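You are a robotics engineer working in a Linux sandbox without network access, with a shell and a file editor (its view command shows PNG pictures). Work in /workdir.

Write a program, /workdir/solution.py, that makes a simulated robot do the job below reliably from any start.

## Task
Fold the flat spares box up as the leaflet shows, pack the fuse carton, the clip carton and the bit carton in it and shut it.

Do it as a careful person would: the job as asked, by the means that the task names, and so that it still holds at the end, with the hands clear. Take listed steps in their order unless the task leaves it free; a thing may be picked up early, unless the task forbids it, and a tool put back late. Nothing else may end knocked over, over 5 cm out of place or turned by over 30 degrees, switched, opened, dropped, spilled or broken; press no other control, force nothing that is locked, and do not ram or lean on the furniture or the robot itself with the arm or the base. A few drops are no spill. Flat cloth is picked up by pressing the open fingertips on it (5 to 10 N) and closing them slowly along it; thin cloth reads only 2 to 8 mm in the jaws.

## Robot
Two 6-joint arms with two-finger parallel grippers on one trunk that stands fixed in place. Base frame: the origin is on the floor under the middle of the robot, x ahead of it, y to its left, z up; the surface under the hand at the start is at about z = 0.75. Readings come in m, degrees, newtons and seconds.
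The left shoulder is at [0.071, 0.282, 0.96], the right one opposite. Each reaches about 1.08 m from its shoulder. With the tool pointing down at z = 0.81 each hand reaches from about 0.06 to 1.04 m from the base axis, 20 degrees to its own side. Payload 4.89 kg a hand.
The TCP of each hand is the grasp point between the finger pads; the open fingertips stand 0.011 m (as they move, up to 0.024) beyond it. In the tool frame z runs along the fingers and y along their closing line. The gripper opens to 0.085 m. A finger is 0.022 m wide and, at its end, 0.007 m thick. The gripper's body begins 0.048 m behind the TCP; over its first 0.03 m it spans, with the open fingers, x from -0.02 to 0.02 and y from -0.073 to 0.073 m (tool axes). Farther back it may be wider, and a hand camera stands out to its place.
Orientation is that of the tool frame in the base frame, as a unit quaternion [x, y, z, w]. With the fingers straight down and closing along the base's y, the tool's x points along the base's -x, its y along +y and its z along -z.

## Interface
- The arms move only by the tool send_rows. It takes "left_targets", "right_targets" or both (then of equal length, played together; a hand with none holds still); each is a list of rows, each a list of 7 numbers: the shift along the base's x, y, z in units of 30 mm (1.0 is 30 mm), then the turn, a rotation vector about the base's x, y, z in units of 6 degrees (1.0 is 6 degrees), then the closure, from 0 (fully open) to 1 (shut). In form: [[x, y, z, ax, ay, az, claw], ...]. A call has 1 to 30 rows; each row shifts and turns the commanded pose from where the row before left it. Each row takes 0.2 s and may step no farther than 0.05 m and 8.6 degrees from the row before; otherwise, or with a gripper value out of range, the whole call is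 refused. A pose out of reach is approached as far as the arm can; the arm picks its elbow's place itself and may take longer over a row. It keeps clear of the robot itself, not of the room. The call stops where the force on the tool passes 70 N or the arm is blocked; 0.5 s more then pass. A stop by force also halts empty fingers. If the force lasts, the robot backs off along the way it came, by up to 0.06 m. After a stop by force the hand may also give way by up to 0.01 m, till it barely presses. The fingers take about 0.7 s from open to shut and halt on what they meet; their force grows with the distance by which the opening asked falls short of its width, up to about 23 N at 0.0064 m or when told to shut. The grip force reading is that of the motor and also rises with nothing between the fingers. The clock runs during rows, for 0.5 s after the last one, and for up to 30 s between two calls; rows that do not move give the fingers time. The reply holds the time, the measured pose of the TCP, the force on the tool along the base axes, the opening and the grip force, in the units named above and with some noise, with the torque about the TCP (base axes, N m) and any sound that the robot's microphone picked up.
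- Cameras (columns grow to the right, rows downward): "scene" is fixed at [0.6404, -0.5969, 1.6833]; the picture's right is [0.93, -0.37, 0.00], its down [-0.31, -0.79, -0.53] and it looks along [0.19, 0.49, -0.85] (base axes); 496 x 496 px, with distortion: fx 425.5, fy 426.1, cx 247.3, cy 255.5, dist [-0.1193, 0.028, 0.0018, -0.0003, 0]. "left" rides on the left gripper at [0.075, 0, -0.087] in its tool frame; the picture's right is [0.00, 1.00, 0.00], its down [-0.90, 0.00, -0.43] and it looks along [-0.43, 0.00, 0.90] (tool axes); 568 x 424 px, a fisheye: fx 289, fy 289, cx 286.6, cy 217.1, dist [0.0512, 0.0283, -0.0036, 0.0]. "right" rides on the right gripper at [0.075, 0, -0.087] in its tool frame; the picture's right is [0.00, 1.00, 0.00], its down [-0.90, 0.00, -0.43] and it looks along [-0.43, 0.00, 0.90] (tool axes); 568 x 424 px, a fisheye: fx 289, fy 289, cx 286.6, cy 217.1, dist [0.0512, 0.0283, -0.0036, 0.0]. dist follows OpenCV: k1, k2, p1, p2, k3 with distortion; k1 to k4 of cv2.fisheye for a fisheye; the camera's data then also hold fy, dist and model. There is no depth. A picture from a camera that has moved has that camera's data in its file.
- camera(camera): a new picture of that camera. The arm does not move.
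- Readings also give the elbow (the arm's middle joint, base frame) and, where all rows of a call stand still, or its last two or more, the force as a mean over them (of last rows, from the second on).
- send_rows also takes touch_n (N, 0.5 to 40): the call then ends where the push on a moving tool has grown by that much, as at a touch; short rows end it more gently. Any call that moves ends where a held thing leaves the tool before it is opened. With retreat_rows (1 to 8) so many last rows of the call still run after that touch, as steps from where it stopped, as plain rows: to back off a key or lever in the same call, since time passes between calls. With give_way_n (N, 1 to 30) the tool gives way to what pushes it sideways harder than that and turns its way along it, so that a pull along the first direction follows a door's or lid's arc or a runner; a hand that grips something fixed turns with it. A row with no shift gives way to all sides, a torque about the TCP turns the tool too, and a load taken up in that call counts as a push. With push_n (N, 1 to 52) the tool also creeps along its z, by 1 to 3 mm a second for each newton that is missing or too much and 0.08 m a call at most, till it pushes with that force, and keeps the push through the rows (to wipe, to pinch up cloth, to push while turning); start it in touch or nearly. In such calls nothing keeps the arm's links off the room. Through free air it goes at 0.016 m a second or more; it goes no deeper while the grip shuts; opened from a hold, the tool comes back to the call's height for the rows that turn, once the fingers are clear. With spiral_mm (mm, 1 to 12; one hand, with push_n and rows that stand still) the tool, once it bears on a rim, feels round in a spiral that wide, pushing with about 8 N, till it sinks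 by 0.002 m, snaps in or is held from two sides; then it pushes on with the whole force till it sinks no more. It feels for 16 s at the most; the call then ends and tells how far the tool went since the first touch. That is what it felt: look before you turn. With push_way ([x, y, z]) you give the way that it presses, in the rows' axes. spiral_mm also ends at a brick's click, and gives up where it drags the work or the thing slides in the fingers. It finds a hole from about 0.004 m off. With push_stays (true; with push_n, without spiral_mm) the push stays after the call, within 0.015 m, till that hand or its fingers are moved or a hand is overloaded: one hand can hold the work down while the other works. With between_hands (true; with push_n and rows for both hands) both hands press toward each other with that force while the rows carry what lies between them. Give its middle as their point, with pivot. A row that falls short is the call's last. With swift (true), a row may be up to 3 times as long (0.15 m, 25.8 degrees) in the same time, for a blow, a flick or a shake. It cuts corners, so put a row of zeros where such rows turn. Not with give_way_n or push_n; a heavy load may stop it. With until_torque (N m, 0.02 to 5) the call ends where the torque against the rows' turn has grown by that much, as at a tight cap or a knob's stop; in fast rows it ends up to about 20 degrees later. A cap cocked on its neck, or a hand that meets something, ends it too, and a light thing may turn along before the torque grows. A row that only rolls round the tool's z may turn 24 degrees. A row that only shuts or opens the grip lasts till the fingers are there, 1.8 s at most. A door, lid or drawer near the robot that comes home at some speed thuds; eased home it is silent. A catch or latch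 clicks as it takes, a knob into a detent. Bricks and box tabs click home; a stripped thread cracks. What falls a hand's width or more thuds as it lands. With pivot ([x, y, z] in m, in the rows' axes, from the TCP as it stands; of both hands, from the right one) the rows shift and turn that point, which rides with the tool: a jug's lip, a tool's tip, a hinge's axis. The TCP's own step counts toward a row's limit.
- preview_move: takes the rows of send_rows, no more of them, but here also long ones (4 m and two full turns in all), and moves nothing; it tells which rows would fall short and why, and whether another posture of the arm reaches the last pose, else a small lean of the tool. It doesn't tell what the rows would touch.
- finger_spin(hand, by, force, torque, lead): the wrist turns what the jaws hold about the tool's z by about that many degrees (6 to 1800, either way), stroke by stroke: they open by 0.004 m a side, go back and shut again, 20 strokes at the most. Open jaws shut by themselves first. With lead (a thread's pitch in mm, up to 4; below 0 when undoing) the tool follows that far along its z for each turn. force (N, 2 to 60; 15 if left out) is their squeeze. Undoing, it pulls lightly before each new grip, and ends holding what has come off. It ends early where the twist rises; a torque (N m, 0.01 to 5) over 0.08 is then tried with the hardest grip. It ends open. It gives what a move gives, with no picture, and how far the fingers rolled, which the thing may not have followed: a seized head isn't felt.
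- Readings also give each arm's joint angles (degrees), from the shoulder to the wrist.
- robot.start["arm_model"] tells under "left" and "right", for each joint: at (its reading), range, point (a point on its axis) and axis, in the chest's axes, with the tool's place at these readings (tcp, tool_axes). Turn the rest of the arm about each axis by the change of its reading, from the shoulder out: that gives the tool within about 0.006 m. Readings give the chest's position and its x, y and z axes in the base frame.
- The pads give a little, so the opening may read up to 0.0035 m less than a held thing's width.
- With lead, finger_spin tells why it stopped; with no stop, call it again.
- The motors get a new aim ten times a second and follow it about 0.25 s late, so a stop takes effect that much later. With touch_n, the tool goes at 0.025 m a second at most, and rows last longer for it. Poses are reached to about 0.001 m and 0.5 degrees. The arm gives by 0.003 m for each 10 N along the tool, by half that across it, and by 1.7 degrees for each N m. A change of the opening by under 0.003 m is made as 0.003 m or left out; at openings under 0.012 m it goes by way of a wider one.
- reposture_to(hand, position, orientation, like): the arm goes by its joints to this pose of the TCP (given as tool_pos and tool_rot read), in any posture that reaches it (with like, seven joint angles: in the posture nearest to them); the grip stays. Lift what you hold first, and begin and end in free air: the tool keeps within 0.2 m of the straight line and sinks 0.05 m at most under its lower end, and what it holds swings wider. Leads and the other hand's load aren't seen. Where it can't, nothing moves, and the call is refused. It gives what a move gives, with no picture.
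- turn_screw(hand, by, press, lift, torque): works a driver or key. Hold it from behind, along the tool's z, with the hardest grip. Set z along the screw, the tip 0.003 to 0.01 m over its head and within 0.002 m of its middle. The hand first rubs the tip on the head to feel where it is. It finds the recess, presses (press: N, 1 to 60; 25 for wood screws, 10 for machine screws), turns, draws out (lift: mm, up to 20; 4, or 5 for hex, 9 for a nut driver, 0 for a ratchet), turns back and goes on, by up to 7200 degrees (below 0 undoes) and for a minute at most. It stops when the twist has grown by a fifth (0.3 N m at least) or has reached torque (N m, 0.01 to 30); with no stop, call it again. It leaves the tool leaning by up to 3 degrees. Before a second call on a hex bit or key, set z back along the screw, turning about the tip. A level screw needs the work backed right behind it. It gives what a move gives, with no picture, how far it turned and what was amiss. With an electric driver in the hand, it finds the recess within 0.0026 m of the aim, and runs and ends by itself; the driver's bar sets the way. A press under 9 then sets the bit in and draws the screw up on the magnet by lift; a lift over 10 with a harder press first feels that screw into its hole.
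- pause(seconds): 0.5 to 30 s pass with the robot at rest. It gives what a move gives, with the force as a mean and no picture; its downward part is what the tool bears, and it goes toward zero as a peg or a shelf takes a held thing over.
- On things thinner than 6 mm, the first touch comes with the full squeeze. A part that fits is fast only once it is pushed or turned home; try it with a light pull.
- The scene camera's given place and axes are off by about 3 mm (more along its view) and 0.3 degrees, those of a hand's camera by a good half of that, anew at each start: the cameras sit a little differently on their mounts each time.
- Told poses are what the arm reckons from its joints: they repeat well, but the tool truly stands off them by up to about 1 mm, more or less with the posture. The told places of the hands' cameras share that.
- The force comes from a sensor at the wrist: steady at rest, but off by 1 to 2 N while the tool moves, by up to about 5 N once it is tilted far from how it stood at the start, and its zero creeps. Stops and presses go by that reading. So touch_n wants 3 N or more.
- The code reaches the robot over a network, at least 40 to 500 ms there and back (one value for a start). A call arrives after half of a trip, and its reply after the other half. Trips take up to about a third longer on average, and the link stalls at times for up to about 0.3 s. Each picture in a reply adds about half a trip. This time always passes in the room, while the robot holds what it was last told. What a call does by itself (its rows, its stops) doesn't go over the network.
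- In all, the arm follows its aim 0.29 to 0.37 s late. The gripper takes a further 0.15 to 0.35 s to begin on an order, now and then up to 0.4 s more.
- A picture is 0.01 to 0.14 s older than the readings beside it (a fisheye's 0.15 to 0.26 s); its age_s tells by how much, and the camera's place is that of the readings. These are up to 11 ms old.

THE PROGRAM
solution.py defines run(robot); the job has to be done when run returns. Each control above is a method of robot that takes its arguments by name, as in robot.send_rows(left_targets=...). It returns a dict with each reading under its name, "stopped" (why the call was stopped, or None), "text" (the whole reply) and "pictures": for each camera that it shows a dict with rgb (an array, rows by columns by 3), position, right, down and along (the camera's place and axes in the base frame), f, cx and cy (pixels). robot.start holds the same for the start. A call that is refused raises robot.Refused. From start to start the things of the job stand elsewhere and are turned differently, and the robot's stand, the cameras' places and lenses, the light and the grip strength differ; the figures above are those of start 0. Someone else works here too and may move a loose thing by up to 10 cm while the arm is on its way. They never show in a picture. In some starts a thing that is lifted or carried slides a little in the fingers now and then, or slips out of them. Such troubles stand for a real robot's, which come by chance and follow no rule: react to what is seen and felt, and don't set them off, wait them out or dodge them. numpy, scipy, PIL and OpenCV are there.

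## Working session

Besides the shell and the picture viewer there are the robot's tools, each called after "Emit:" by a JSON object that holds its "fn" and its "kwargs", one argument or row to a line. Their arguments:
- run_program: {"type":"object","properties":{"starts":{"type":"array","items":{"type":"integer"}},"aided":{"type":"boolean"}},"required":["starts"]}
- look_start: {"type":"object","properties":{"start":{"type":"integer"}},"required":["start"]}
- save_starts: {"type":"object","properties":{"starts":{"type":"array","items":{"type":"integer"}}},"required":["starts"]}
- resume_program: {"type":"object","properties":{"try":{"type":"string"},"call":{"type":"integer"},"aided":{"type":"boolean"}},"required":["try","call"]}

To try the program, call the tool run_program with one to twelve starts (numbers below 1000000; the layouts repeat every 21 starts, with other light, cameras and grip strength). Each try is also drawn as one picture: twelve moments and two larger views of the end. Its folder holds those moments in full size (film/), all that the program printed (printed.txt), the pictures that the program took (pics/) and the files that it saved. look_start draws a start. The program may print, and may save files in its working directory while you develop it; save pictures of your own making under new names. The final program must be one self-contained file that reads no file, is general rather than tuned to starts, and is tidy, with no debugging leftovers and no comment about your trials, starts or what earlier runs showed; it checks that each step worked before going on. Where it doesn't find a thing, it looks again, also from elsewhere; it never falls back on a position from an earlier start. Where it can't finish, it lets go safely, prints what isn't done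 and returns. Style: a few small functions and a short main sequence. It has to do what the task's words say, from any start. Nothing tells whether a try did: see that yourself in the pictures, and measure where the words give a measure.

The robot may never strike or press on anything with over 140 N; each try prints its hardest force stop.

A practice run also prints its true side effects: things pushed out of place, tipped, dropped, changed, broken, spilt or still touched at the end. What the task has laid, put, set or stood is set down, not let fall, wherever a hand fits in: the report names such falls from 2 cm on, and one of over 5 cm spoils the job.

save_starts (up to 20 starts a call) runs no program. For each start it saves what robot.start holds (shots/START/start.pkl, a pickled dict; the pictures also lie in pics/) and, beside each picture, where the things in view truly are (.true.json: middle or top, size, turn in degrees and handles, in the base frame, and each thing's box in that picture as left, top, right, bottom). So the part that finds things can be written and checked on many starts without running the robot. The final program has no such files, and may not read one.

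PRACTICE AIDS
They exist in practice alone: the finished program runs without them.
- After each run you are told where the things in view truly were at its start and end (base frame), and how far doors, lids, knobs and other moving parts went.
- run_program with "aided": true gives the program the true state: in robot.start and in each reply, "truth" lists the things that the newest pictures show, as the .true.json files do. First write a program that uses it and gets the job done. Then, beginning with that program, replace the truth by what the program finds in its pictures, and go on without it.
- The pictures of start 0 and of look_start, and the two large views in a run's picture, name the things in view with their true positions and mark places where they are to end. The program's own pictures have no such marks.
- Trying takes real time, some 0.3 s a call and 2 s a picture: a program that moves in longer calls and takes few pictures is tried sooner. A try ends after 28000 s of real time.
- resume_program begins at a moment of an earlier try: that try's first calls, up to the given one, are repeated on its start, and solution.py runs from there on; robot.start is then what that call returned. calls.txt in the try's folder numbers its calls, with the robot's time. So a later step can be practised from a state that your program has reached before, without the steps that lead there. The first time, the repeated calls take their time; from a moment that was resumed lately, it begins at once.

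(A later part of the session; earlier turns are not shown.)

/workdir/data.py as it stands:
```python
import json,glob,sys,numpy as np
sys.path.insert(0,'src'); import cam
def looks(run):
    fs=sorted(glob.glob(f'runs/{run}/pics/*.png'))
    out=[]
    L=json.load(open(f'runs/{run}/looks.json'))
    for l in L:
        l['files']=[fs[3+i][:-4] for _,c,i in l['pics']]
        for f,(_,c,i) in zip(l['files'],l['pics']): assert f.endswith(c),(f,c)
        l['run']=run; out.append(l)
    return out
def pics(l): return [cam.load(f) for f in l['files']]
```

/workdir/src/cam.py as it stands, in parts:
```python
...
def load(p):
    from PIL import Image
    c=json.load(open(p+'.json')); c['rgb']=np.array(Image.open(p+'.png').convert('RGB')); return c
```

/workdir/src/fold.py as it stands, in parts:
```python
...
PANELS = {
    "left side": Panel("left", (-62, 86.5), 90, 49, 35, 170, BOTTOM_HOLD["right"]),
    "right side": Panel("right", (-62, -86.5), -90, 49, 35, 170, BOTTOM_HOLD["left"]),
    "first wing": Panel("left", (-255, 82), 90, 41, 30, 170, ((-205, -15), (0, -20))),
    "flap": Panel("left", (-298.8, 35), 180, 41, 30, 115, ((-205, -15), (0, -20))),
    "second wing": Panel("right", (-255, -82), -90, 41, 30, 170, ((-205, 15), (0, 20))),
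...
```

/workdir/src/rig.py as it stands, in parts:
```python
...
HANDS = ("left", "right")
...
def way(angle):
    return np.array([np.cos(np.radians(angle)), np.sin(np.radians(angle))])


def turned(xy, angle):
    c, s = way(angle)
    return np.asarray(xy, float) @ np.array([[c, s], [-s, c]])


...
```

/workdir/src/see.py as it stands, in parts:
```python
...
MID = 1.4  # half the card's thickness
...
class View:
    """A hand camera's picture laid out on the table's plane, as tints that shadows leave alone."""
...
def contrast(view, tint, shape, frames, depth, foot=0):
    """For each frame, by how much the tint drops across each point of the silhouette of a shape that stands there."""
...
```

```bash
cd /workdir
grep -h "click\|thud\|heard" runs/043_*/long.txt | cut -c1-120 | sort | uniq -c | sort -rn | head -30; for s in 17 30 4; do echo == $s; awk '/STEP 5/,/STEP 6/' runs/043_start$s/long.txt | cut -c1-190 | head -34 | tail -22; done
```

```text
      3    !96 heard: click, click
      2    !98 heard: click, click
      1    !97 heard: click, click
      1    !94 heard: click, click
      1    !93 heard: click, click
      1    !92 heard: click, click
      1    !109 heard: click, click
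      1    !102 heard: click, click
== 17
 84         l[-207.3   35.   -57.5]g46 f[-0.4  0.7 -0.1] r[ 26.  -24.8   5.5]g0 f[-3.  -0.6 22. ] box(4,-1,0,h-0,t0) L=90 R=90 lf=84 rf=81 lb=93 rb=93
 85         l[-84.1  34.8  69.4]g46 f[-3.1  1.6  3.1] r[ 26.8 -24.9   5.5]g0 f[-1.1 -0.9 20.8] box(5,-1,0,h-0,t0) L=88 R=86 lf=90 rf=90 lb=93 rb=93 F=91 T=21 I=13
 86         l[-66.7  34.9  33. ]g41 f[0.9 0.9 4.8] r[ 26.9 -24.9   5.5]g0 f[-1.1 -0.9 20.7] box(5,-1,0,h-0,t0) L=90 R=90 lf=90 rf=92 lb=93 rb=93 F=90 T=98 I=12
 87         l[-71.8  34.4  12.1]g30 f[ 2.6 -0.3  1.4] r[ 26.9 -24.9   5.5]g0 f[-1.2 -1.2 20.9] box(5,-1,0,h-0,t0) L=90 R=90 lf=90 rf=90 lb=93 rb=93 F=90 T=98 I=58
 88         l[-71.7  34.5  10.8]g28 f[ 2.6 -0.7  1.9] r[ 26.8 -24.9   5.5]g0 f[-1.  -0.7 20.6] box(5,-1,0,h-0,t0) L=90 R=90 lf=90 rf=90 lb=93 rb=93 F=90 T=98 I=59
 89         l[-72.   34.7  10.8]g24 f[ 5.4 -0.1  2.9] r[ 26.8 -24.9   5.5]g0 f[-1.3 -1.2 20.9] box(5,-1,0,h-0,t0) L=90 R=90 lf=90 rf=90 lb=93 rb=93 F=89 T=97 I=62
 90         l[-74.4  34.5  11.5]g20 f[ 4.6 -0.4 -0.6] r[ 26.2 -24.8   5.5]g0 f[-2.6 -0.6 21.5] box(4,-1,0,h-0,t0) L=90 R=90 lf=90 rf=90 lb=93 rb=93 F=89 T=84 I=81
   !91 stopped in row 5 (left hand): the held thing left the tool; the commanded pose is now the measured one
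 91         l[-78.3  34.8  12.9]g14 f[-0.1  0.1 -0.5] r[ 26.6 -25.1   6. ]g0 f[ 0.3 -0.4  3.1] box(5,-1,0,h-0,t0) L=90 R=90 lf=90 rf=90 lb=93 rb=93 F=90 T=80 I=99
   !92 heard: click, click
 92         l[-79.9  34.8  13. ]g14 f[-0.3  0.  -0.6] r[ 26.7 -24.8   5.4]g0 f[-2.6 -0.7 21.9] box(5,-1,0,h-0,t0) L=90 R=90 lf=90 rf=90 lb=93 rb=93 F=90 T=80 I=99
 93         l[-79.4  34.7  14.1]g10 f[ 3.7 -0.9 -1.6] r[ 26.7 -24.8   5.4]g0 f[-2.9 -0.3 21.9] box(5,-1,0,h-0,t0) L=90 R=90 lf=90 rf=90 lb=93 rb=93 F=90 T=81 I=100
 94         l[-79.1  34.7  14.1]g10 f[ 4.2 -0.1 -0.5] r[ 26.6 -24.8   5.4]g0 f[-3.4 -1.1 22.5] box(5,-1,0,h-0,t0) L=90 R=90 lf=90 rf=90 lb=93 rb=93 F=90 T=81 I=100
 95         l[-81.   35.   14.6]g30 f[-0.5  0.3 -0.3] r[ 26.7 -24.8   5.4]g0 f[-2.8 -0.5 21.6] box(5,-1,0,h-0,t0) L=90 R=90 lf=90 rf=90 lb=93 rb=93 F=90 T=81 I=98
 96         l[-81.   35.   70.3]g0 f[-0.6  0.3 -0.5] r[ 26.7 -24.8   5.4]g0 f[-2.5 -0.4 21.5] box(5,-1,0,h-0,t0) L=90 R=90 lf=90 rf=90 lb=93 rb=93 F=90 T=81 I=98
 97         l[-80.5  35.1  54. ]g0 f[-0.3 -0.2 -0.3] r[ 26.7 -24.8   5.4]g0 f[-2.7 -0.5 22.2] box(5,-1,0,h-0,t0) L=90 R=90 lf=90 rf=90 lb=93 rb=93 F=90 T=81 I=98
 98         l[-80.3  34.9  51.8]g0 f[-1.   1.9 12.7] r[ 26.8 -24.8   5.4]g0 f[-1.4 -0.6 21. ] box(5,-1,0,h-0,t0) L=90 R=90 lf=90 rf=90 lb=93 rb=93 F=90 T=82 I=98
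 99         l[-81.5  35.1 110. ]g0 f[-0.2  0.  -0.5] r[ 26.9 -24.8   5.4]g0 f[-2.  -1.1 21.1] box(5,-1,0,h-0,t0) L=90 R=90 lf=90 rf=90 lb=93 rb=93 F=90 T=82 I=97
100         l[-80.5  35.2 110.1]g0 f[-0.3  0.1 -0.2] r[ 37.8 -49.1 109.3]g0 f[-0.2 -0.7  0.5] box(5,-2,0,h1,t0) L=90 R=90 lf=90 rf=90 lb=93 rb=93 F=90 T=82 I=97
101         l[ 12.4 139.8 257.2]g85 f[-0.3 -0.2 -0.4] r[   8.  -139.3  257.1]g85 f[ 0.1 -0.2 -0.6] box(5,-2,0,h1,t0) L=90 R=90 lf=90 rf=90 lb=93 rb=93 F=90 T=82 I=97
104         l[194.8 285.8 409.2]g85 f[-0.5 -0.2 -0.5] r[ 187.  -114.5  409.5]g85 f[ 0.   0.2 -0.2] box(5,-2,0,h1,t0) R=90 lb=93 rb=93
107         l[143.6 335.6 270.5]g85 f[-0.1  0.2 -0.2] r[138.8  55.4 270.4]g85 f[ 0.5 -0.1 -0.3] box(5,-2,0,h1,t0) L=90 R=90 lf=90 lb=93 rb=93 T=82
== 30
 84         l[-208.1   34.4  -58.4]g46 f[ 0.2  1.2 -1.2] r[ 26.7 -24.9   6.3]g0 f[-1.3  0.9 19.4] box(3,-2,0,h0,t0) L=90 R=91 lf=83 rf=80 lb=91 rb=91
 85         l[-85.9  34.7  68.9]g46 f[-1.9  1.7  2.3] r[ 27.1 -25.    6.3]g0 f[ 1.2  1.1 19.1] box(4,-2,0,h0,t0) L=87 R=85 lf=90 rf=91 lb=91 rb=91 F=91 T=20 I=13
 86         l[-67.8  34.6  32.6]g41 f[ 2.1 -0.2  3.6] r[ 27.1 -24.9   6.3]g0 f[ 1.   1.2 19.1] box(4,-2,0,h0,t0) L=90 R=90 lf=90 rf=92 lb=91 rb=91 F=90 T=98 I=13
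 87         l[-72.3  35.3  11.8]g30 f[ 3.7 -0.4  0.4] r[ 27.1 -24.9   6.3]g0 f[-0.   1.1 19.5] box(4,-2,0,h0,t0) L=90 R=90 lf=90 rf=90 lb=91 rb=91 F=90 T=97 I=59
 88         l[-72.   35.2  10.4]g27 f[3.6 0.  3.4] r[ 27.  -24.9   6.3]g0 f[ 0.4  1.1 19.4] box(4,-2,0,h0,t0) L=90 R=90 lf=90 rf=90 lb=91 rb=91 F=90 T=98 I=60
 89         l[-73.   35.1  10.4]g25 f[7.  0.5 2. ] r[ 26.6 -24.9   6.3]g0 f[-0.8  1.  19.8] box(3,-2,0,h0,t0) L=90 R=90 lf=90 rf=90 lb=91 rb=91 F=89 T=97 I=62
 90         l[-75.4  34.8  11. ]g21 f[ 6.5 -2.1 -0.5] r[ 25.8 -24.2   5.9]g0 f[-3.1  1.2 20.3] box(2,-2,0,h1,t0) L=90 R=90 lf=90 rf=90 lb=91 rb=91 F=89 T=86 I=78
   !91 stopped in row 5 (left hand): the held thing left the tool; the commanded pose is now the measured one
 91         l[-80.6  35.2  12.4]g14 f[ 0.8  0.3 -0.2] r[ 26.3 -24.6   6.7]g0 f[0.7 0.4 3.5] box(3,-2,0,h1,t0) L=90 R=90 lf=90 rf=90 lb=91 rb=91 F=90 T=79 I=100
 92         l[-79.8  35.4  12.8]g14 f[ 0.4  0.6 -0.3] r[ 26.5 -24.6   6. ]g0 f[-2.7  1.6 22.5] box(3,-2,0,h1,t0) L=90 R=90 lf=90 rf=90 lb=91 rb=91 F=90 T=80 I=99
   !93 heard: click, click
 93         l[-80.5  35.6  13.7]g10 f[ 4.   1.4 -1.7] r[ 26.6 -24.8   6. ]g0 f[-3.   1.6 22.5] box(3,-2,0,h1,t0) L=90 R=90 lf=90 rf=90 lb=91 rb=91 F=90 T=80 I=100
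 94         l[-80.5  35.4  13.7]g10 f[ 4.5  1.  -0.2] r[ 26.6 -24.7   6. ]g0 f[-3.1  1.2 22.7] box(3,-2,0,h1,t0) L=90 R=90 lf=90 rf=90 lb=91 rb=91 F=90 T=80 I=100
 95         l[-81.3  35.3  14.9]g30 f[0.5 1.1 0.2] r[ 26.6 -24.8   6. ]g0 f[-1.3  0.1 22.5] box(3,-2,0,h1,t0) L=90 R=90 lf=90 rf=90 lb=91 rb=91 F=90 T=81 I=98
 96         l[-81.   35.2  70.2]g0 f[-0.2  0.4 -0.3] r[ 26.6 -24.8   6. ]g0 f[-1.1  0.2 22.4] box(3,-2,0,h1,t0) L=90 R=90 lf=90 rf=90 lb=91 rb=91 F=90 T=81 I=98
 97         l[-81.3  35.1  54.4]g0 f[0.6 0.5 1. ] r[ 26.8 -24.8   6. ]g0 f[-1.4 -0.  23. ] box(3,-2,0,h1,t0) L=90 R=90 lf=90 rf=90 lb=91 rb=91 F=90 T=81 I=98
 98         l[-80.1  34.9  52.1]g0 f[-0.2  2.2 11.6] r[ 26.8 -24.8   5.9]g0 f[-0.3  0.1 21.8] box(3,-2,0,h1,t0) L=90 R=90 lf=90 rf=90 lb=91 rb=91 F=90 T=81 I=98
 99         l[-81.6  35.4 110.4]g0 f[ 0.9  0.8 -0.5] r[ 26.8 -24.8   6. ]g0 f[-0.9  0.3 22.3] box(3,-2,0,h1,t0) L=90 R=90 lf=90 rf=90 lb=91 rb=91 F=90 T=81 I=98
100         l[-80.8  34.9 109.9]g0 f[ 0.3 -0.1 -0.1] r[ 38.3 -48.6 108.6]g0 f[ 0.9  0.2 -0.2] box(3,-4,0,h1,t0) L=90 R=90 lf=90 rf=90 lb=91 rb=91 F=90 T=81 I=98
101         l[ 10.2 140.5 256.9]g85 f[ 0.7  0.3 -0.2] r[  10.  -140.   257.7]g85 f[ 0.8 -0.1 -0.5] box(3,-4,0,h1,t0) L=90 R=90 lf=90 rf=90 lb=91 rb=91 F=90 T=81 I=98
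104         l[ 86.  289.9 409.5]g85 f[ 1.1  0.3 -0.5] r[  86.8 -109.6  409.4]g85 f[-0.2 -0.4 -0.2] box(3,-4,0,h1,t0) L=90 R=90 rf=90 lb=91 rb=91 F=90 T=81 I=98
107         l[126.7  39.6 269.6]g85 f[ 0.8  0.2 -0.2] r[ 126.9 -240.8  269.9]g85 f[ 0.7  0.2 -0.4] box(3,-4,0,h1,t0) L=90 R=90 lf=90 lb=91 rb=91 T=81 I=98
== 4
 79         l[-98.8  77.2  29.6]g0 f[-3.3 -0.2 -0.1] r[ 26.2 -25.6   6.2]g0 f[-4.1  0.  23.1] box(-2,1,0,h0,t0) L=90 R=91 lf=101 rf=85 lb=87 rb=90
 80         l[-107.    77.4  109.5]g0 f[-0.4 -0.3 -0.7] r[ 26.3 -25.6   6.2]g0 f[-3.2  0.2 22.4] box(-2,1,0,h0,t0) L=90 R=91 lf=86 rf=85 lb=87 rb=90
 81         l[-212.9   35.   -57.6]g46 f[-0.   2.6 -1.3] r[ 26.3 -25.7   6.2]g0 f[-3.9  0.4 24.3] box(-2,1,0,h0,t0) L=90 R=91 lf=86 rf=85 lb=87 rb=90
 82         l[-89.8  34.6  69.4]g46 f[-2.9  2.5  2.8] r[ 27.4 -25.6   6.4]g0 f[-0.5 -0.2 22.7] box(-1,1,0,h0,t0) L=89 R=89 lf=90 rf=90 lb=87 rb=90 F=90 T=20 I=13
 83         l[-72.2  34.6  32.4]g41 f[2.7 1.4 2.7] r[ 27.4 -25.6   6.4]g0 f[-0.8  0.1 22.6] box(-0,1,0,h0,t0) L=90 R=90 lf=90 rf=90 lb=87 rb=90 F=90 T=97 I=12
 84         l[-77.2  34.4  12.1]g30 f[ 2.8 -0.6  0.4] r[ 27.3 -25.7   6.4]g0 f[-1.1 -0.1 22.8] box(-1,1,0,h0,t0) L=90 R=90 lf=90 rf=90 lb=87 rb=90 F=90 T=98 I=58
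 85         l[-77.2  34.4  10.3]g27 f[ 2.7 -0.4  2.4] r[ 27.3 -25.7   6.4]g0 f[-1.2  0.1 22.7] box(-1,1,0,h0,t0) L=90 R=90 lf=90 rf=90 lb=87 rb=90 F=90 T=98 I=59
 86         l[-77.7  34.4  10.4]g25 f[ 5.3 -1.2  1. ] r[ 27.2 -25.6   6.4]g0 f[-1.9 -0.1 23. ] box(-1,1,0,h0,t0) L=90 R=90 lf=90 rf=90 lb=87 rb=90 F=89 T=97 I=62
 87         l[-79.6  34.   10.8]g22 f[ 6.9 -2.  -0.4] r[ 26.4 -25.4   6.3]g0 f[-3.7 -0.2 23.7] box(-2,1,0,h0,t0) L=90 R=90 lf=90 rf=90 lb=87 rb=90 F=89 T=90 I=72
 88         l[-83.   34.3  12.1]g16 f[ 5.6 -2.9 -0.8] r[ 26.2 -25.3   6.3]g0 f[-4.3  0.2 24.3] box(-2,1,0,h0,t0) L=90 R=90 lf=90 rf=90 lb=87 rb=90 F=89 T=75 I=95
 89         l[-85.   33.8  12.5]g13 f[ 6.3 -1.2 -3.7] r[ 25.9 -25.3   6.3]g0 f[-4.9  0.1 24.2] box(-2,1,0,h0,t0) L=90 R=90 lf=90 rf=90 lb=87 rb=90 F=90 T=70 I=105
 90         l[-86.3  34.3  12.7]g9 f[ 2.4 -3.3 -4.6] r[ 26.  -25.1   6.3]g0 f[-4.8  1.  24.8] box(-2,1,0,h0,t0) L=90 R=90 lf=90 rf=90 lb=87 rb=90 F=90 T=70 I=110
 91         l[-86.5  34.6  15.3]g30 f[ 0.3 -0.2 -0.4] r[ 26.1 -25.1   6.3]g0 f[-3.9  0.8 23.6] box(-2,1,0,h0,t0) L=90 R=90 lf=90 rf=90 lb=87 rb=90 F=90 T=77 I=102
 92         l[-85.3  34.9  71.1]g0 f[-0.3  0.2 -0.6] r[ 26.2 -25.1   6.3]g0 f[-3.5  1.  24.1] box(-2,1,0,h0,t0) L=90 R=90 lf=90 rf=90 lb=87 rb=90 F=90 T=78 I=102
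 93         l[-85.9  34.9  54.2]g0 f[ 0.2 -0.2  0.5] r[ 26.3 -25.2   6.3]g0 f[-3.5  0.8 24.2] box(-2,1,0,h0,t0) L=90 R=90 lf=90 rf=90 lb=87 rb=90 F=90 T=78 I=101
   !94 heard: click, click
 94         l[-85.3  34.8  51.7]g0 f[-0.3  1.2 12.5] r[ 26.4 -25.3   6.3]g0 f[-2.6  0.6 23.1] box(-2,1,0,h0,t0) L=90 R=90 lf=90 rf=90 lb=87 rb=90 F=90 T=81 I=98
 95         l[-86.1  34.9 111. ]g0 f[-0.1  0.1 -0.8] r[ 26.5 -25.3   6.3]g0 f[-2.5  0.4 23.7] box(-2,1,0,h0,t0) L=90 R=90 lf=90 rf=90 lb=87 rb=90 F=90 T=82 I=98
 96         l[  4.9 139.4 255.6]g85 f[-0.1 -0.5 -0.3] r[  -3.9 -140.4  256.6]g85 f[ 0.2 -0.7  0. ] box(-2,1,0,h0,t0) L=90 R=90 lf=90 rf=90 lb=87 rb=90 F=90 T=82 I=98
 98 seen    box(2,-0,0,h179,t0) L=90 R=90 lf=90 rf=90 lb=87 rb=90 F=90 T=82 I=98
   # err [ 2.2 -0.5 -0.6] [array([-0.8,  0.5, -0.6]), array([ 5.1, -1.4, -0.6])] [1.0, 0.92]
   # STEP 6 turn the tray round call 98
```

```bash
cd /workdir; awk '/STEP 3/,/STEP 6/' runs/043_start10/long.txt | cut -c1-190 | head -64
```

```text
   # STEP 3 fold the right ears call 34
 35         l[ 9.9 29.6 23.7]g0 f[-0.9 -0.2  1.1] r[   8.7 -141.4  269.9]g85 f[-0.2  0.4 -0.2] box(-1,2,0,h-0,t0) L=93 R=91 lf=-39 rf=-34 lb=-39 rb=-34
 36         l[10.1 24.7  6.1]g0 f[-5.7  2.2 21.3] r[   8.2 -141.3  270.2]g85 f[ 0.   0.6 -0.1] box(-1,2,0,h-0,t0) L=93 R=91 lf=-39 rf=-34 lb=-39 rb=-34
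 37         l[10.5 24.5  6.2]g0 f[-4.6  1.3 20.8] r[ 101.1 -125.2   33.6]g0 f[0.  0.2 0. ] box(-1,2,0,h-0,t0) L=93 R=91 lf=-39 rf=-34 lb=-39 rb=-34
 38         l[11.  24.4  6. ]g0 f[-3.6  1.1 20.6] r[ 50.4 -59.1  20.3]g0 f[0.3 1.  0.2] box(-0,2,0,h-0,t0) L=93 R=85 lf=-39 rf=-34 lb=-39 rb=160
 39         l[11.2 24.3  6. ]g0 f[-3.3  0.9 20.8] r[ 50.5 -59.2  20. ]g0 f[0.6 1.  0. ] box(-0,2,0,h-0,t0) L=93 R=85 lf=-39 rf=-34 lb=-39 rb=160
 40         l[11.2 24.2  6. ]g0 f[-2.7  0.7 20.6] r[117.2 -61.7 110.2]g0 f[-0.4  0.6 -0.4] box(-0,2,0,h-0,t0) L=93 R=85 lf=-39 rf=-34 lb=-39 rb=92
 41         l[11.3 24.2  6. ]g0 f[-2.4  0.6 20.5] r[ 83.1 -58.9  60.5]g0 f[-0.1  0.7  0.1] box(-0,2,0,h-0,t0) L=93 R=85 lf=-39 rf=-34 lb=-39 rb=92
 42         l[11.3 24.2  6. ]g0 f[-2.2  0.2 20.3] r[ 83.4 -57.7  48. ]g0 f[-1.   3.2  6. ] box(-0,2,0,h-0,t0) L=93 R=90 lf=-39 rf=-34 lb=-39 rb=91
 43         l[11.4 24.1  6. ]g0 f[-2.3  0.4 20.5] r[ 82.8 -58.5 109.9]g0 f[ 0.1  0.8 -0.5] box(-0,2,0,h-0,t0) L=93 R=90 lf=-39 rf=-34 lb=-39 rb=91
 44         l[11.5 24.2  6. ]g0 f[-3.9 -0.6 20.8] r[-100.5 -125.5   20.8]g0 f[0.  0.5 0.4] box(-0,2,0,h-0,t0) L=93 R=90 lf=-39 rf=-34 lb=-39 rb=91
 45         l[11.7 24.   6.1]g0 f[-3.   0.  21.1] r[-55.2 -54.1  20.1]g0 f[-1.3  1.1 -0.4] box(1,2,0,h-0,t0) L=93 R=87 lf=-39 rf=150 lb=-39 rb=91
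 46         l[11.9 24.   6.1]g0 f[-2.6 -0.5 20.6] r[-55.2 -54.3  20.1]g0 f[-0.4  1.4 -0.1] box(1,2,0,h-0,t0) L=93 R=87 lf=-39 rf=150 lb=-39 rb=91
 47         l[12.  24.   6.1]g0 f[-2.4  0.1 20.4] r[-117.3  -62.3  109.9]g0 f[ 0.   0.4 -0.4] box(1,2,0,h-0,t0) L=93 R=86 lf=-39 rf=86 lb=-39 rb=91
 48         l[11.9 24.   6.1]g0 f[-2.5 -0.5 20.6] r[-83.  -57.9  60.3]g0 f[0.2 0.4 0.3] box(1,2,0,h-0,t0) L=93 R=86 lf=-39 rf=86 lb=-39 rb=91
 49         l[12.  23.9  6.1]g0 f[-2.1 -0.7 20.3] r[-82.2 -57.3  47.8]g0 f[-1.3  3.   6. ] box(1,2,0,h-0,t0) L=93 R=90 lf=-39 rf=86 lb=-39 rb=91
 50         l[12.  23.9  6.1]g0 f[-2.  -0.3 20.5] r[-82.8 -57.8 110.2]g0 f[ 0.   0.6 -0.3] box(1,2,0,h-0,t0) L=93 R=90 lf=-39 rf=86 lb=-39 rb=91
 51         l[ 10.  139.9 256.3]g85 f[ 0.2  0.1 -0.1] r[   9.9 -140.3  256.7]g85 f[ 0.4  0.5 -0.7] box(-0,2,0,h-0,t0) L=93 R=90 lf=-39 rf=86 lb=-39 rb=91
 53 seen    box(-1,3,0,h-0,t0) L=93 R=90 lf=-39 rf=86 lb=-39 rb=91
   # err [-1.1  2.5 -0.3] [array([-0.5, -0.5, -0.1]), array([-1.8,  5.6, -0.5])] [0.72, 0.76]
   # STEP 4 fold the left ears call 53
 54         l[  9.4 140.  269.3]g85 f[0.2 0.4 0.1] r[ 27.8 -29.4  25.4]g0 f[ 0.1 -0.   0.2] box(-1,3,0,h-0,t0) L=93 R=90 lf=-39 rf=86 lb=-39 rb=91
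 55         l[  8.9 140.1 269.6]g85 f[0.  0.3 0.1] r[ 26.  -25.1   5.8]g0 f[-5.5 -0.7 21.3] box(-0,2,0,h-0,t0) L=93 R=90 lf=-39 rf=86 lb=-39 rb=91
 56         l[101.8 125.9  33.7]g0 f[0.  0.8 0.3] r[ 26.3 -25.1   5.8]g0 f[-4.7 -0.4 21.6] box(-0,2,0,h-0,t0) L=93 R=90 rf=86 lb=-39 rb=91
 57         l[51.1 59.8 19.9]g0 f[0.7 0.2 0. ] r[ 26.6 -25.3   6.1]g0 f[-3.7 -1.3 21. ] box(-0,2,0,h-0,t0) L=88 R=90 lf=-39 rf=86 lb=156 rb=91
 58         l[51.3 59.8 20.1]g0 f[ 0.3 -0.1  0.2] r[ 26.9 -25.3   6.1]g0 f[-3.1 -1.1 20.8] box(1,2,0,h-0,t0) L=87 R=90 lf=-39 rf=86 lb=155 rb=91
 59         l[118.   62.7 110.2]g0 f[0.2 0.6 0.1] r[ 27.  -25.3   6.1]g0 f[-2.8 -1.2 21.2] box(1,2,0,h-0,t0) L=86 R=90 lf=-39 rf=86 lb=89 rb=91
 60         l[83.  57.8 59.7]g0 f[0.  0.4 0.3] r[ 27.  -25.2   6.1]g0 f[-2.4 -0.9 20.7] box(1,2,0,h-0,t0) L=86 R=90 lf=-39 rf=86 lb=89 rb=91
 61         l[83.2 56.8 47.6]g0 f[-0.4 -1.7  4.8] r[ 27.1 -25.2   6.1]g0 f[-2.3 -0.6 20.4] box(1,2,0,h-0,t0) L=90 R=90 lf=-39 rf=86 lb=88 rb=91
 62         l[ 82.5  57.5 110. ]g0 f[-0.1  0.5  0.1] r[ 27.1 -25.2   6.1]g0 f[-2.2 -0.7 20.3] box(1,2,0,h-0,t0) L=90 R=90 lf=-39 rf=86 lb=88 rb=91
 63         l[-100.7  125.1   19.6]g0 f[0.  0.6 0.3] r[ 27.2 -25.2   6.1]g0 f[-2.2 -0.2 20.5] box(1,2,0,h-0,t0) L=90 R=90 lf=-39 rf=86 lb=88 rb=91
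 64         l[-55.   54.3  20.1]g0 f[-0.5  0.2  0.2] r[ 27.4 -25.2   5.8]g0 f[-1.8 -0.9 20.5] box(1,2,0,h-0,t0) L=89 R=90 lf=146 rf=86 lb=88 rb=91
 65         l[-54.7  54.4  20.2]g0 f[-0.3  0.   0.3] r[ 27.5 -25.2   5.8]g0 f[-1.6 -0.8 20.4] box(1,2,0,h-0,t0) L=88 R=90 lf=146 rf=86 lb=88 rb=91
 66         l[-117.3   62.4  109.6]g0 f[ 0.   0.6 -0.1] r[ 27.5 -25.1   5.8]g0 f[-1.5 -1.  20.7] box(1,2,0,h-0,t0) L=87 R=90 lf=84 rf=86 lb=88 rb=91
 67         l[-82.6  58.1  60.2]g0 f[0.2 0.6 0.2] r[ 27.5 -25.2   5.8]g0 f[-1.3 -0.5 20.5] box(1,2,0,h-0,t0) L=87 R=90 lf=84 rf=86 lb=88 rb=91
 68         l[-82.4  57.7  47.5]g0 f[-0.1 -0.7  3.8] r[ 27.6 -25.1   5.8]g0 f[-1.1 -0.6 20.1] box(1,2,0,h-0,t0) L=90 R=90 lf=83 rf=85 lb=88 rb=91
 69         l[-82.6  57.5 110.3]g0 f[ 0.   0.9 -0.4] r[ 27.6 -25.1   5.8]g0 f[-1.4 -0.8 20.3] box(1,2,0,h-0,t0) L=90 R=90 lf=83 rf=85 lb=88 rb=91
 70         l[ 11.  140.9 256.8]g85 f[-0.2  0.5 -0.4] r[   9.6 -140.   257.2]g85 f[ 0.   0.3 -0.2] box(1,2,0,h-0,t0) L=90 R=90 lf=83 rf=85 lb=88 rb=91
 72 seen    box(-0,3,0,h0,t0) L=90 R=90 lf=83 rf=85 lb=88 rb=91
   # err [-0.4  2.6  0. ] [array([ 0.2, -0.7,  0.2]), array([-0.9,  5.9, -0.2])] [0.69, 0.74]
   # STEP 5 fold and lock the front wall call 72
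 73         l[  9.2 141.  269.7]g85 f[-0.2  0.7 -0.4] r[ 27.2 -29.7  25.2]g0 f[ 0.2 -0.4  0.6] box(-0,3,0,h0,t0) L=90 R=90 lf=83 rf=85 lb=88 rb=91
 74         l[  8.8 141.  269.9]g85 f[-0.3  0.5 -0.4] r[ 25.2 -25.4   5.7]g0 f[-4.7 -0.9 21.3] box(-0,3,0,h0,t0) L=90 R=90 lf=83 rf=85 lb=88 rb=91
 75         l[-107.3   77.1   42.9]g0 f[-0.   0.4  0.2] r[ 25.5 -25.4   5.7]g0 f[-4.  -2.5 21.2] box(-0,3,0,h0,t0) L=90 R=90 lf=83 rf=85 lb=88 rb=91
 76         l[-102.4   77.8   30.3]g0 f[-0.2  0.4  0.5] r[ 25.6 -25.3   5.7]g0 f[-3.5 -2.7 21.2] box(-0,3,0,h0,t0) L=90 R=90 lf=83 rf=85 lb=88 rb=91
 77         l[-101.4   77.7   30.3]g0 f[-0.   0.7  0.6] r[ 25.7 -25.3   5.7]g0 f[-3.1 -2.5 21.2] box(1,3,0,h0,t0) L=90 R=90 lf=83 rf=85 lb=88 rb=91
 78         l[-99.6  77.4  30.1]g0 f[-0.3  0.4  0.4] r[ 25.8 -25.1   5.8]g0 f[-2.7 -2.4 21. ] box(1,3,0,h0,t0) L=90 R=90 lf=83 rf=85 lb=88 rb=91
 79         l[-97.7  77.8  30.1]g0 f[-0.5  0.1  0.6] r[ 25.9 -25.1   5.8]g0 f[-2.4 -2.1 21.1] box(1,3,0,h0,t0) L=90 R=90 lf=88 rf=85 lb=88 rb=91
 80         l[-96.8  77.8  29.9]g0 f[-1.1  0.4  0.1] r[ 26.  -24.9   5.8]g0 f[-2.3 -1.9 21.1] box(1,3,0,h0,t0) L=90 R=90 lf=91 rf=85 lb=88 rb=91
 81         l[-95.8  77.5  29.9]g0 f[-2.4  0.7 -0.3] r[ 26.1 -24.9   5.8]g0 f[-2.  -1.9 20.6] box(1,4,0,h0,t0) L=90 R=90 lf=102 rf=85 lb=88 rb=91
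 82         l[-94.   77.4  30. ]g0 f[-2.5  0.2  0. ] r[ 26.3 -24.9   5.8]g0 f[-1.3 -1.6 20.8] box(1,4,0,h0,t0) L=89 R=90 lf=115 rf=85 lb=88 rb=91
 83         l[-92.2  77.5  30.2]g0 f[-1.5 -0.   0.6] r[ 26.4 -24.8   5.8]g0 f[-1.3 -1.4 20.6] box(1,4,0,h0,t0) L=88 R=90 lf=118 rf=85 lb=88 rb=91
 84         l[-90.7  77.9  30. ]g0 f[-2.3  0.4 -0.2] r[ 26.6 -25.    5.7]g0 f[-0.9 -1.1 20.5] box(1,4,0,h0,t0) L=87 R=90 lf=126 rf=85 lb=88 rb=91
 85         l[-89.3  77.2  29.8]g0 f[-2.1 -0.   0.8] r[ 26.6 -25.    5.7]g0 f[-0.8 -0.9 20.2] box(2,4,0,h0,t0) L=86 R=90 lf=128 rf=85 lb=88 rb=91
 86         l[-87.4  77.7  29.9]g0 f[-1.9 -0.5 -0.1] r[ 26.7 -24.9   5.7]g0 f[-0.8 -0.9 20.4] box(2,4,0,h0,t0) L=84 R=90 lf=132 rf=85 lb=88 rb=91
 87         l[-87.4  77.8 110.3]g0 f[-0.4  0.5 -0.1] r[ 26.7 -24.9   5.7]g0 f[-0.5 -1.1 20.6] box(2,4,0,h0,t0) L=81 R=90 lf=84 rf=85 lb=88 rb=91
 88         l[-86.9  77.7 110.3]g0 f[-0.3  0.7 -0.2] r[ 37.7 -48.3 110.1]g0 f[ 0.1 -0.6 -0.6] box(2,3,0,h0,t0) L=81 R=90 lf=84 rf=85 lb=88 rb=91
 89         l[  9.8 140.1 256.5]g85 f[-0.4  0.3  0. ] r[   9.9 -139.8  257.1]g85 f[ 0.1  0.2 -0.6] box(2,3,0,h0,t0) L=81 R=90 lf=84 rf=85 lb=88 rb=91
 91 seen    box(-1,3,0,h0,t0) L=81 R=90 lf=84 rf=85 lb=88 rb=91
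   # err [-1.   2.7  0.2] [array([ 0.4, -0.2,  0.4]), array([-2.3,  5.6,  0. ])] [0.7, 0.74]
 92         l[  7.  140.2 269.4]g85 f[-0.   0.3 -0.1] r[ 28.2 -29.4  25.1]g0 f[ 0.  -0.9  0.3] box(-1,3,0,h0,t0) L=81 R=90 lf=84 rf=85 lb=88 rb=91
 93         l[  6.4 140.3 269.7]g85 f[-0.1  0.3 -0.1] r[ 25.7 -25.2   5.9]g0 f[-4.9 -0.7 21.3] box(-1,3,0,h0,t0) L=81 R=90 lf=84 rf=85 lb=88 rb=91
 94         l[-106.6   78.2   43. ]g0 f[-0.1  0.2  0.6] r[ 26.  -25.2   5.9]g0 f[-4.2 -0.7 20.8] box(-1,3,0,h0,t0) L=81 R=90 lf=84 rf=85 lb=88 rb=91
 95         l[-102.4   78.5   29.7]g0 f[-0.1  0.7  0.4] r[ 26.1 -25.2   5.9]g0 f[-3.8 -0.6 21. ] box(-1,3,0,h0,t0) L=81 R=90 lf=84 rf=85 lb=88 rb=91
```

```bash
cd /workdir; echo ==16; awk '/STEP 10/,/STEP 11/' runs/043_start16/long.txt | cut -c1-170 | head -30; echo ==13; awk '/STEP 13/,/STEP 14/' runs/043_start13/long.txt | cut -c1-150 | head -24;  echo ==26; awk '/STEP 11/,/STEP 12/' runs/043_start26/long.txt | cut -c1-330 | head -7; grep -h "shown 11" runs/043_*/long.txt | awk '{printf "%s ",$4}'; echo; grep -h "shown 15" runs/043_*/long.txt | awk '{printf "%s ",$4}'
```

```text
==16
   # STEP 10 draw the tray near call 138
139         l[-100.6  481.4  269.7]g85 f[ 0.2 -0.1  0.3] r[-206.2 -140.7  270. ]g85 f[-0.6  0.3 -0.3] box(1,0,1,h180,t0) L=90 lf=90 lb=92 rb=92 T=81 lw=96 rw=97 fl=61
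140         l[-100.7  481.3  269.6]g85 f[-0.  -0.4  0.4] r[-49.5 -86.1  85.2]g24 f[ 0.5 -0.4 -0.8] box(1,0,1,h180,t0) L=90 R=90 lf=90 rf=90 lb=92 rb=92 F=90 T=81 I=98 lw=
141         l[-100.6  481.3  269.6]g85 f[-0.  -0.2  0.1] r[-49.3 -86.1  22.1]g24 f[-0.4 -0.5  0.1] box(1,0,1,h180,t0) L=90 R=90 lf=90 lb=92 rb=92 F=90 T=81 I=98 lw=96
142         l[-100.7  481.3  269.6]g85 f[-0.  -0.3  0. ] r[-49.4 -86.1  22.1]g3 f[-0.4 -0.5  0.1] box(1,0,1,h180,t0) L=90 R=90 lf=90 lb=92 rb=92 F=90 T=81 I=98 lw=96
   ~143 box [0.725, -0.081, 0.752]90 -> [0.698, -0.078, 0.752]80
143         l[-100.8  481.3  269.6]g85 f[-0.2 -0.2  0.5] r[-108.8  -69.7   23.8]g3 f[0.9 0.4 1.7] box(-26,3,1,h170,t0) L=90 R=90 lf=90 lb=92 rb=92 F=90 T=81 I=98 lw=96
144         l[-100.7  481.3  269.6]g85 f[-0.  -0.4  0.2] r[-108.1  -69.5   23.8]g21 f[ 0.1  0.2 -0.4] box(-26,3,0,h170,t0) L=90 R=90 lf=90 lb=92 rb=92 F=90 T=81 I=98 lw=9
145         l[-100.7  481.2  269.6]g85 f[-0.3 -0.3  0.3] r[-108.7  -69.6   93.5]g21 f[-0.7  0.4 -0.5] box(-26,3,0,h170,t0) L=90 R=90 lf=90 lb=92 rb=92 F=90 T=81 I=98 lw=9
146         l[-43.5 146.3 269.7]g85 f[ 0.6 -0.   0. ] r[ -46.  -133.7  256.8]g85 f[-0.2  0.3  0.2] box(-26,3,0,h170,t0) L=90 R=90 lf=90 rf=90 lb=92 rb=92 F=90 T=81 I=98 r
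148 seen    box(1,1,0,h180,t0) L=90 R=90 lf=90 rf=90 lb=92 rb=92 F=90 T=81 I=98 rw=97
   # err [ 1.1  1.2 -0.2] [array([ 1.9, -1.4, -0.2]), array([ 0.3,  3.7, -0.3])] [1.0, 0.99]
149         l[-23.5 137.5 270.2]g85 f[0.2 0.2 0.2] r[  23.7 -137.9  270.2]g85 f[-0.9  0.  -0.1] box(1,1,0,h180,t0) L=90 R=90 lf=90 rf=90 lb=92 rb=92 F=90 T=81 I=98 rw=97
151 seen    box(1,1,0,h180,t0) L=90 R=90 lf=90 rf=90 lb=92 rb=92 F=90 T=81 I=98 rw=97
   # err [ 1.1  1.3 -0.3] [array([ 2. , -1.3, -0.1]), array([ 0.2,  3.9, -0.4])] [1.0, 1.0]
152         l[-156.7  459.5  269.9]g85 f[ 0.6 -0.3  0.2] r[  23.5 -137.7  270.3]g85 f[-0.6 -0.2 -0.1] box(1,1,0,h180,t0) L=90 R=90 lf=90 rf=90 lb=92 rb=92 F=90 T=81 I=98
153         l[-156.5  459.4  269.9]g85 f[ 0.8 -0.4 -0.6] r[-48.9 -87.4  85.3]g24 f[-0.2 -0.3 -0.2] box(1,1,0,h180,t0) L=90 R=90 lf=90 rf=90 lb=92 rb=92 F=90 T=81 I=98 lw=
154         l[-156.5  459.4  269.9]g85 f[ 0.9 -0.4 -0.2] r[-49.4 -87.5  22.1]g24 f[ 0.2  0.2 -0.2] box(1,1,0,h180,t0) L=90 R=90 lf=90 lb=92 rb=92 F=90 T=81 I=98 lw=96
155         l[-156.5  459.4  269.9]g85 f[ 0.8 -0.4 -0.3] r[-49.4 -87.5  22.1]g3 f[ 0.2  0.5 -0.3] box(0,-1,1,h180,t0) L=90 R=90 lf=90 lb=92 rb=92 F=90 T=81 I=98 lw=96
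   ~156 box [0.697, -0.08, 0.752]80 -> [0.68, -0.077, 0.753]80
156         l[-156.6  459.5  269.9]g85 f[ 0.7 -0.4 -1.1] r[-66.6 -86.1  23.6]g3 f[-0.1  0.1 -0.3] box(-17,-1,2,h180,t0) L=90 R=90 lf=90 lb=92 rb=92 F=90 T=81 I=98 lw=96
157         l[-156.5  459.4  269.9]g85 f[ 0.8 -0.3 -0.5] r[-66.4 -87.1  23.6]g21 f[ 0.3  0.2 -0.6] box(-17,0,1,h180,t0) L=90 R=90 lf=90 lb=92 rb=92 F=90 T=81 I=98 lw=96
158         l[-156.4  459.4  269.9]g85 f[ 0.8 -0.2 -0.3] r[-66.5 -86.5  93.8]g21 f[ 0.1 -0.3 -0.9] box(-17,0,1,h180,t0) L=90 R=90 lf=90 rf=90 lb=92 rb=92 F=90 T=81 I=98 l
159         l[-41.1 138.7 270.2]g85 f[ 0.8  0.9 -0.4] r[   6.1 -136.5  256.9]g85 f[-0.3  0.1 -0.3] box(-17,0,1,h180,t0) L=90 R=90 lf=90 rf=90 lb=92 rb=92 F=90 T=81 I=98 r
161 seen    box(0,2,1,h180,t0) L=90 R=90 lf=90 rf=90 lb=92 rb=92 F=90 T=81 I=98 rw=97
   # err [ 0.3  1.8 -0.3] [array([ 1.2, -0.9, -0.2]), array([-0.6,  4.4, -0.4])] [1.0, 1.0]
   # STEP 11 pack the fuse carton call 161
==13
   # STEP 13 pack the bit carton call 181
182         l[ -6.  286.5 409.8]g85 f[ 0.1 -0.7  1.1] r[  60.6 -108.6  409.7]g85 f[0.3 0.4 0. ] box(0,-1,0,h180,t0) L=90 R=90 lf=90 rf=90 lb=91 F=90 T
185         l[ -6.1 286.4 409.8]g85 f[-0.   0.6  1.3] r[  -3.  -331.7  269.6]g85 f[0.3 0.1 0.4] box(0,-1,0,h180,t0) L=90 lf=90 lb=91 F=90 T=81 I=98 lw
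186         l[-68.  388.5 110.2]g85 f[0.3 0.4 1.6] r[  -3.  -332.   269.9]g85 f[ 0.3 -0.   0.5] box(0,-1,0,h180,t0) L=90 R=90 lf=90 rf=90 lb=91 rb=89 
   # bit err [ 0.3 -1.5  0.3]
188         l[-66.8 384.2  73.1]g58 f[ 0.3 -0.2  1.3] r[  -2.9 -332.   269.8]g85 f[0.7 0.2 0.1] box(0,-1,0,h180,t0) L=90 R=90 lf=90 rf=90 lb=91 rb=89 
189         l[-67.  384.4  11.9]g58 f[-0.   0.3  0.9] r[  -3.  -332.   269.9]g85 f[0.2 0.1 0.1] box(0,-1,0,h180,t0) L=90 R=90 lf=90 rf=90 lb=91 rb=89 
190         l[-67.  384.4  15.8]g40 f[0.  0.4 0.8] r[  -3.  -331.9  269.9]g85 f[0.4 0.1 0. ] box(0,-1,0,h180,t0) L=90 R=90 lf=90 rf=90 lb=91 rb=89 rw=
   !191 stopped in row 3 (left hand): the held thing left the tool; the commanded pose is now the measured one
191         l[-67.2 384.4  69.6]g31 f[-0.   0.2  1.1] r[  -3.1 -331.9  270. ]g85 f[0.2 0.  0. ] box(0,-1,0,h180,t0) L=90 R=90 lf=90 rf=90 lb=91 rb=89 
192         l[-67.2 385.2  69.5]g32 f[-0.2  0.1  1.1] r[  -3.  -332.   269.9]g85 f[ 0.4 -0.   0. ] box(0,-1,0,h180,t0) L=90 R=90 lf=90 rf=90 lb=91 rb=
193         l[-67.4 385.3 139.4]g32 f[0.2 0.  0.9] r[  -3.  -331.9  269.9]g85 f[0.3 0.1 0.1] box(0,-1,0,h180,t0) L=90 R=90 lf=90 rf=90 lb=91 rb=89 rw=
194         l[-22.8 137.6 257.5]g85 f[0.2 1.  1.7] r[  22.8 -138.   270.3]g85 f[ 0.5 -0.4  0.3] box(0,-1,0,h180,t0) L=90 R=90 lf=90 rf=90 lb=91 rb=89 
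196 seen    box(1,-1,0,h180,t0) L=90 R=90 lf=90 rf=90 lb=91 rb=89 F=90 T=81 I=98 rw=96
   # err [ 0.8 -0.8 -0.5] [array([ 0.5, -2.7, -0.4]), array([ 1.1,  1.1, -0.5])] [0.98, 1.0]
197         l[ -6.3 286.4 409.7]g85 f[-0.5  0.1  0.9] r[  60.4 -108.9  409.4]g85 f[ 0.2 -0.2  0.5] box(1,-1,0,h180,t0) L=90 R=90 lf=90 rf=90 lb=91 F=9
200         l[ -6.2 286.5 409.7]g85 f[ 0.  -0.1  0.2] r[  -3.7 -331.1  269.7]g85 f[0.4 0.3 0.3] box(1,-1,0,h180,t0) L=90 lf=90 lb=91 F=90 T=81 I=98 lw
201         l[-61.  388.7 110. ]g85 f[0.1 0.1 1.5] r[  -3.4 -330.9  270.1]g85 f[ 0.3 -0.2  0.3] box(1,-1,0,h180,t0) L=90 R=90 lf=90 rf=90 lb=91 rb=89 
   # bit err [ 0.1 -1.2  0.1]
203         l[-58.6 385.6  73.5]g58 f[ 0.3 -0.   0.9] r[  -3.4 -330.8  270.1]g85 f[0.2 0.  0.4] box(1,-1,0,h180,t0) L=90 R=90 lf=90 rf=90 lb=91 rb=89 
204         l[-58.3 385.4  11.8]g58 f[-0.2 -0.3  1.5] r[  -3.4 -330.9  270.1]g85 f[ 0.2 -0.2  0.5] box(1,-1,0,h180,t0) L=90 R=90 lf=90 rf=90 lb=91 rb=
205         l[-58.7 385.4  16.4]g40 f[-0.   0.7  0.9] r[  -3.4 -330.9  270.1]g85 f[ 0.3 -0.   0.7] box(1,-1,0,h180,t0) L=90 R=90 lf=90 rf=90 lb=91 rb=
   ~206 bit carton [0.684, 0.316, 0.768]108 -> [0.684, 0.316, 0.826]108
206         l[-58.7 385.3  70.3]g40 f[0.2 0.5 0.6] r[  -3.4 -330.8  270. ]g85 f[ 0.6 -0.3  0.7] box(1,-1,0,h180,t0) L=90 R=90 lf=90 rf=90 lb=91 rb=89 
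==26
   # STEP 11 pack the fuse carton call 148
149         l[-26.9 284.5 409.5]g85 f[-0.2 -1.2  0.4] r[  43.2 -109.1  409.2]g85 f[ 0.1  0.6 -0.1] box(1,-0,1,h-180,t0) L=90 R=90 lf=90 rf=90 lb=90 rb=90 F=90 T=82 I=97
152         l[-26.9 284.4 409.6]g85 f[-0.5 -0.9  0.4] r[ -17.9 -334.4  270.9]g85 f[-0.1  0.9  0.4] box(1,-0,1,h-180,t0) L=90 R=90 lf=90 lb=90 F=90 T=82 I=97 lw=96
   !153 left hand out of reach, approached as far as the arm can: row 12 (row 12: joint 6 at its end (1 is at the shoulder); short by 0.019 m and 6.0 degrees)
153         l[ -9.2 379.8 151.1]g85 f[-0.5 -1.1  0.9] r[ -17.4 -333.9  271. ]g85 f[0. 1. 0.] box(1,-0,1,h-180,t0) L=90 R=90 lf=90 rf=90 lb=90 rb=90
154         l[-24.3 138.  270.1]g85 f[-0.4 -1.1  0.6] r[  23.7 -137.3  270. ]g85 f[-0.2  0.3 -0.1] box(1,-0,1,h-180,t0) L=90 R=90 lf=90 rf=90 lb=90 rb=90 F=90 T=82 I=97
156 seen    box(1,-0,1,h-180,t0) L=90 R=90 lf=90 rf=90 lb=90 rb=90 F=90 T=82 I=97
0.27 0.55 0.27 0.27 0.18 0.00 0.00 0.09 0.00 0.36 0.18 0.09 0.36 0.09 0.36 0.27 0.00 0.00 0.18 0.09 0.00 0.00 0.00 0.09 0.27 0.36 0.36 0.09 0.09 0.18 0.18 0.09 1.00 0.91 0.91 1.00 0.45 0.36 0.18 0.00 0.18 0.18 0.18 0.45 0.18 0.18 0.45 0.09 0.45 0.36 0.27 0.09 0.09 
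1.00 1.00 1.00 1.00 1.00 1.00 1.00 1.00 1.00 1.00 1.00 0.60 1.00 1.00 
```

```bash
cd /workdir; python3 -c "
from data import *
from PIL import Image
ims=[]
for r in ['043_start27']:
    L=looks(r); l=[l for l in L if 'flap' in l['tag']][0]
    ims.append(np.hstack([np.array(Image.open(f+'.png').convert('RGB')) for f in l['files']]))
Image.fromarray(np.vstack(ims)).save('v/a.png')
"
```

```text
(no output)
```

View /workdir/v/a.png

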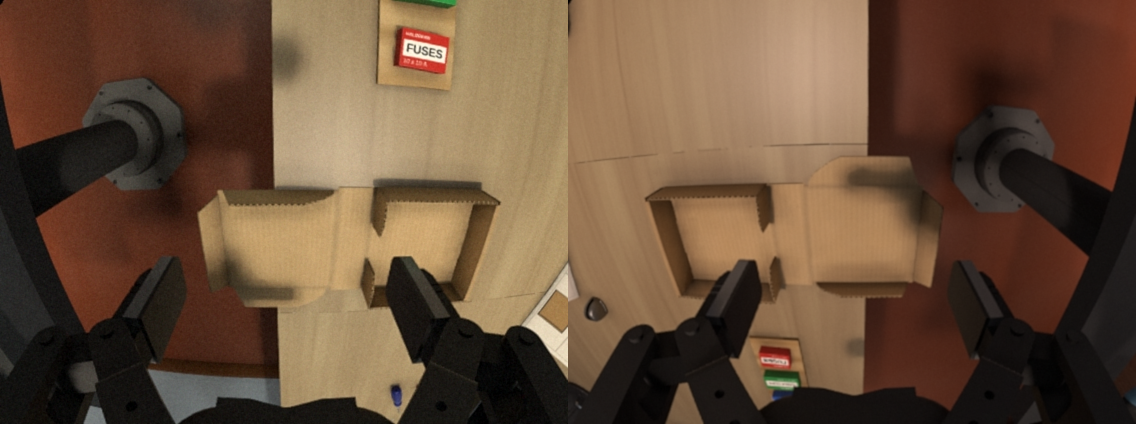

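```bash
cd /workdir; for d in runs/043_* runs/042_*; do python3 - $d <<'E'
import sys,re,json,numpy as np
d=sys.argv[1]; L=json.load(open(d+'/looks.json'))
first={}; o=''
for l in L:
    for n in ('fuse','clip','bit'):
        t=l['truth'].get(n+' carton')
        if t:
            c=np.array(t['centre'])*1000
            if n in first and 3<np.linalg.norm(c-first[n])<130: o+=f' {n}@{l["tag"][:14]} moved {c-first[n]}'
            first[n]=c
b=[np.array(l['truth']['box']['centre'])*1000 for l in L[:2]]
print(d[9:],o,'' if np.linalg.norm(b[0]-b[1])<2 else b,end=';')
E
done
cat > t_rim.py <<'E'
from t_see import *
exec(open('src/fold.py').read())
import collections
R=collections.defaultdict(list)
for d in sorted(glob.glob('runs/043_*')):
    L=looks(d[5:]); L=[l for l in L if l.get('frame')]
    lay=[l for l in L if l['tag'].startswith('lay')][-1]
    for l,names in [(lay,['left side','right side'])]+[(l,['left side','right side']) for l in L if l['tag']=='fold the left side']+[(l,['first wing','flap','second wing']) for l in L if 'lid\'s' in l['tag']][:3]:
        V=dict(zip(HANDS,[View(p) for p in pics(l)][-2:])); f=np.array(l['frame'])
        for n in names:
            p=PANELS[n]
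            rim=np.array([(*(p.hinge + turned((p.width, s), p.out)), *way(p.out), 2 * MID) for s in range(-20, 21, 4)])
            R[n,l['tag'][-11:]].append(np.nanmedian(contrast(V[p.hand],'card',rim,f[None],7)))
for k,v in R.items(): print(k,np.round(np.array(v)*100).astype(int))
E
echo; python3 t_rim.py
```

```text
start10  ;start13  bit@pack the bit c moved [ 8. -1.  0.] ;start16  ;start17  ;start21  ;start24  ;start26  ;start27  ;start30  ;start35  ;start36  ;start4  ;start1  ;start18  ;start20  ;start7  ;
('left side', 'e blank out') [38 34 33 37 38 36 36 32 34 37 31 36]
('right side', 'e blank out') [37 18 26 28 35 33 31 18 27 36 23 35]
('left side', 'e left side') [1 1 2 0 5 3 4 1 4 6 2 1]
('right side', 'e left side') [35 11 17 21 29 26 28 19 25 32 18 24]
('first wing', ' first wing') [ 1  0  1  0 -4 -4 -2  7  0]
('flap', ' first wing') [38 39 40 39 39 33 37 38 40]
('second wing', ' first wing') [18 20 26 27 31 19 30 20 24]
('first wing', " lid's flap") [ 4  2  1  0  2 -3  0  2  2  1]
('flap', " lid's flap") [13 50  7 20 13 41 41  7 46 18]
('second wing', " lid's flap") [20 21 31 27 29 20 22 32 23 27]
('first wing', 'second wing') [ 5 -3  0  0  2  0 -1 -1]
('flap', 'second wing') [11 50  6 25 27  7 44 23]
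('second wing', 'second wing') [-3 -3 -4 -1 -1 -2 -3 -4]
```

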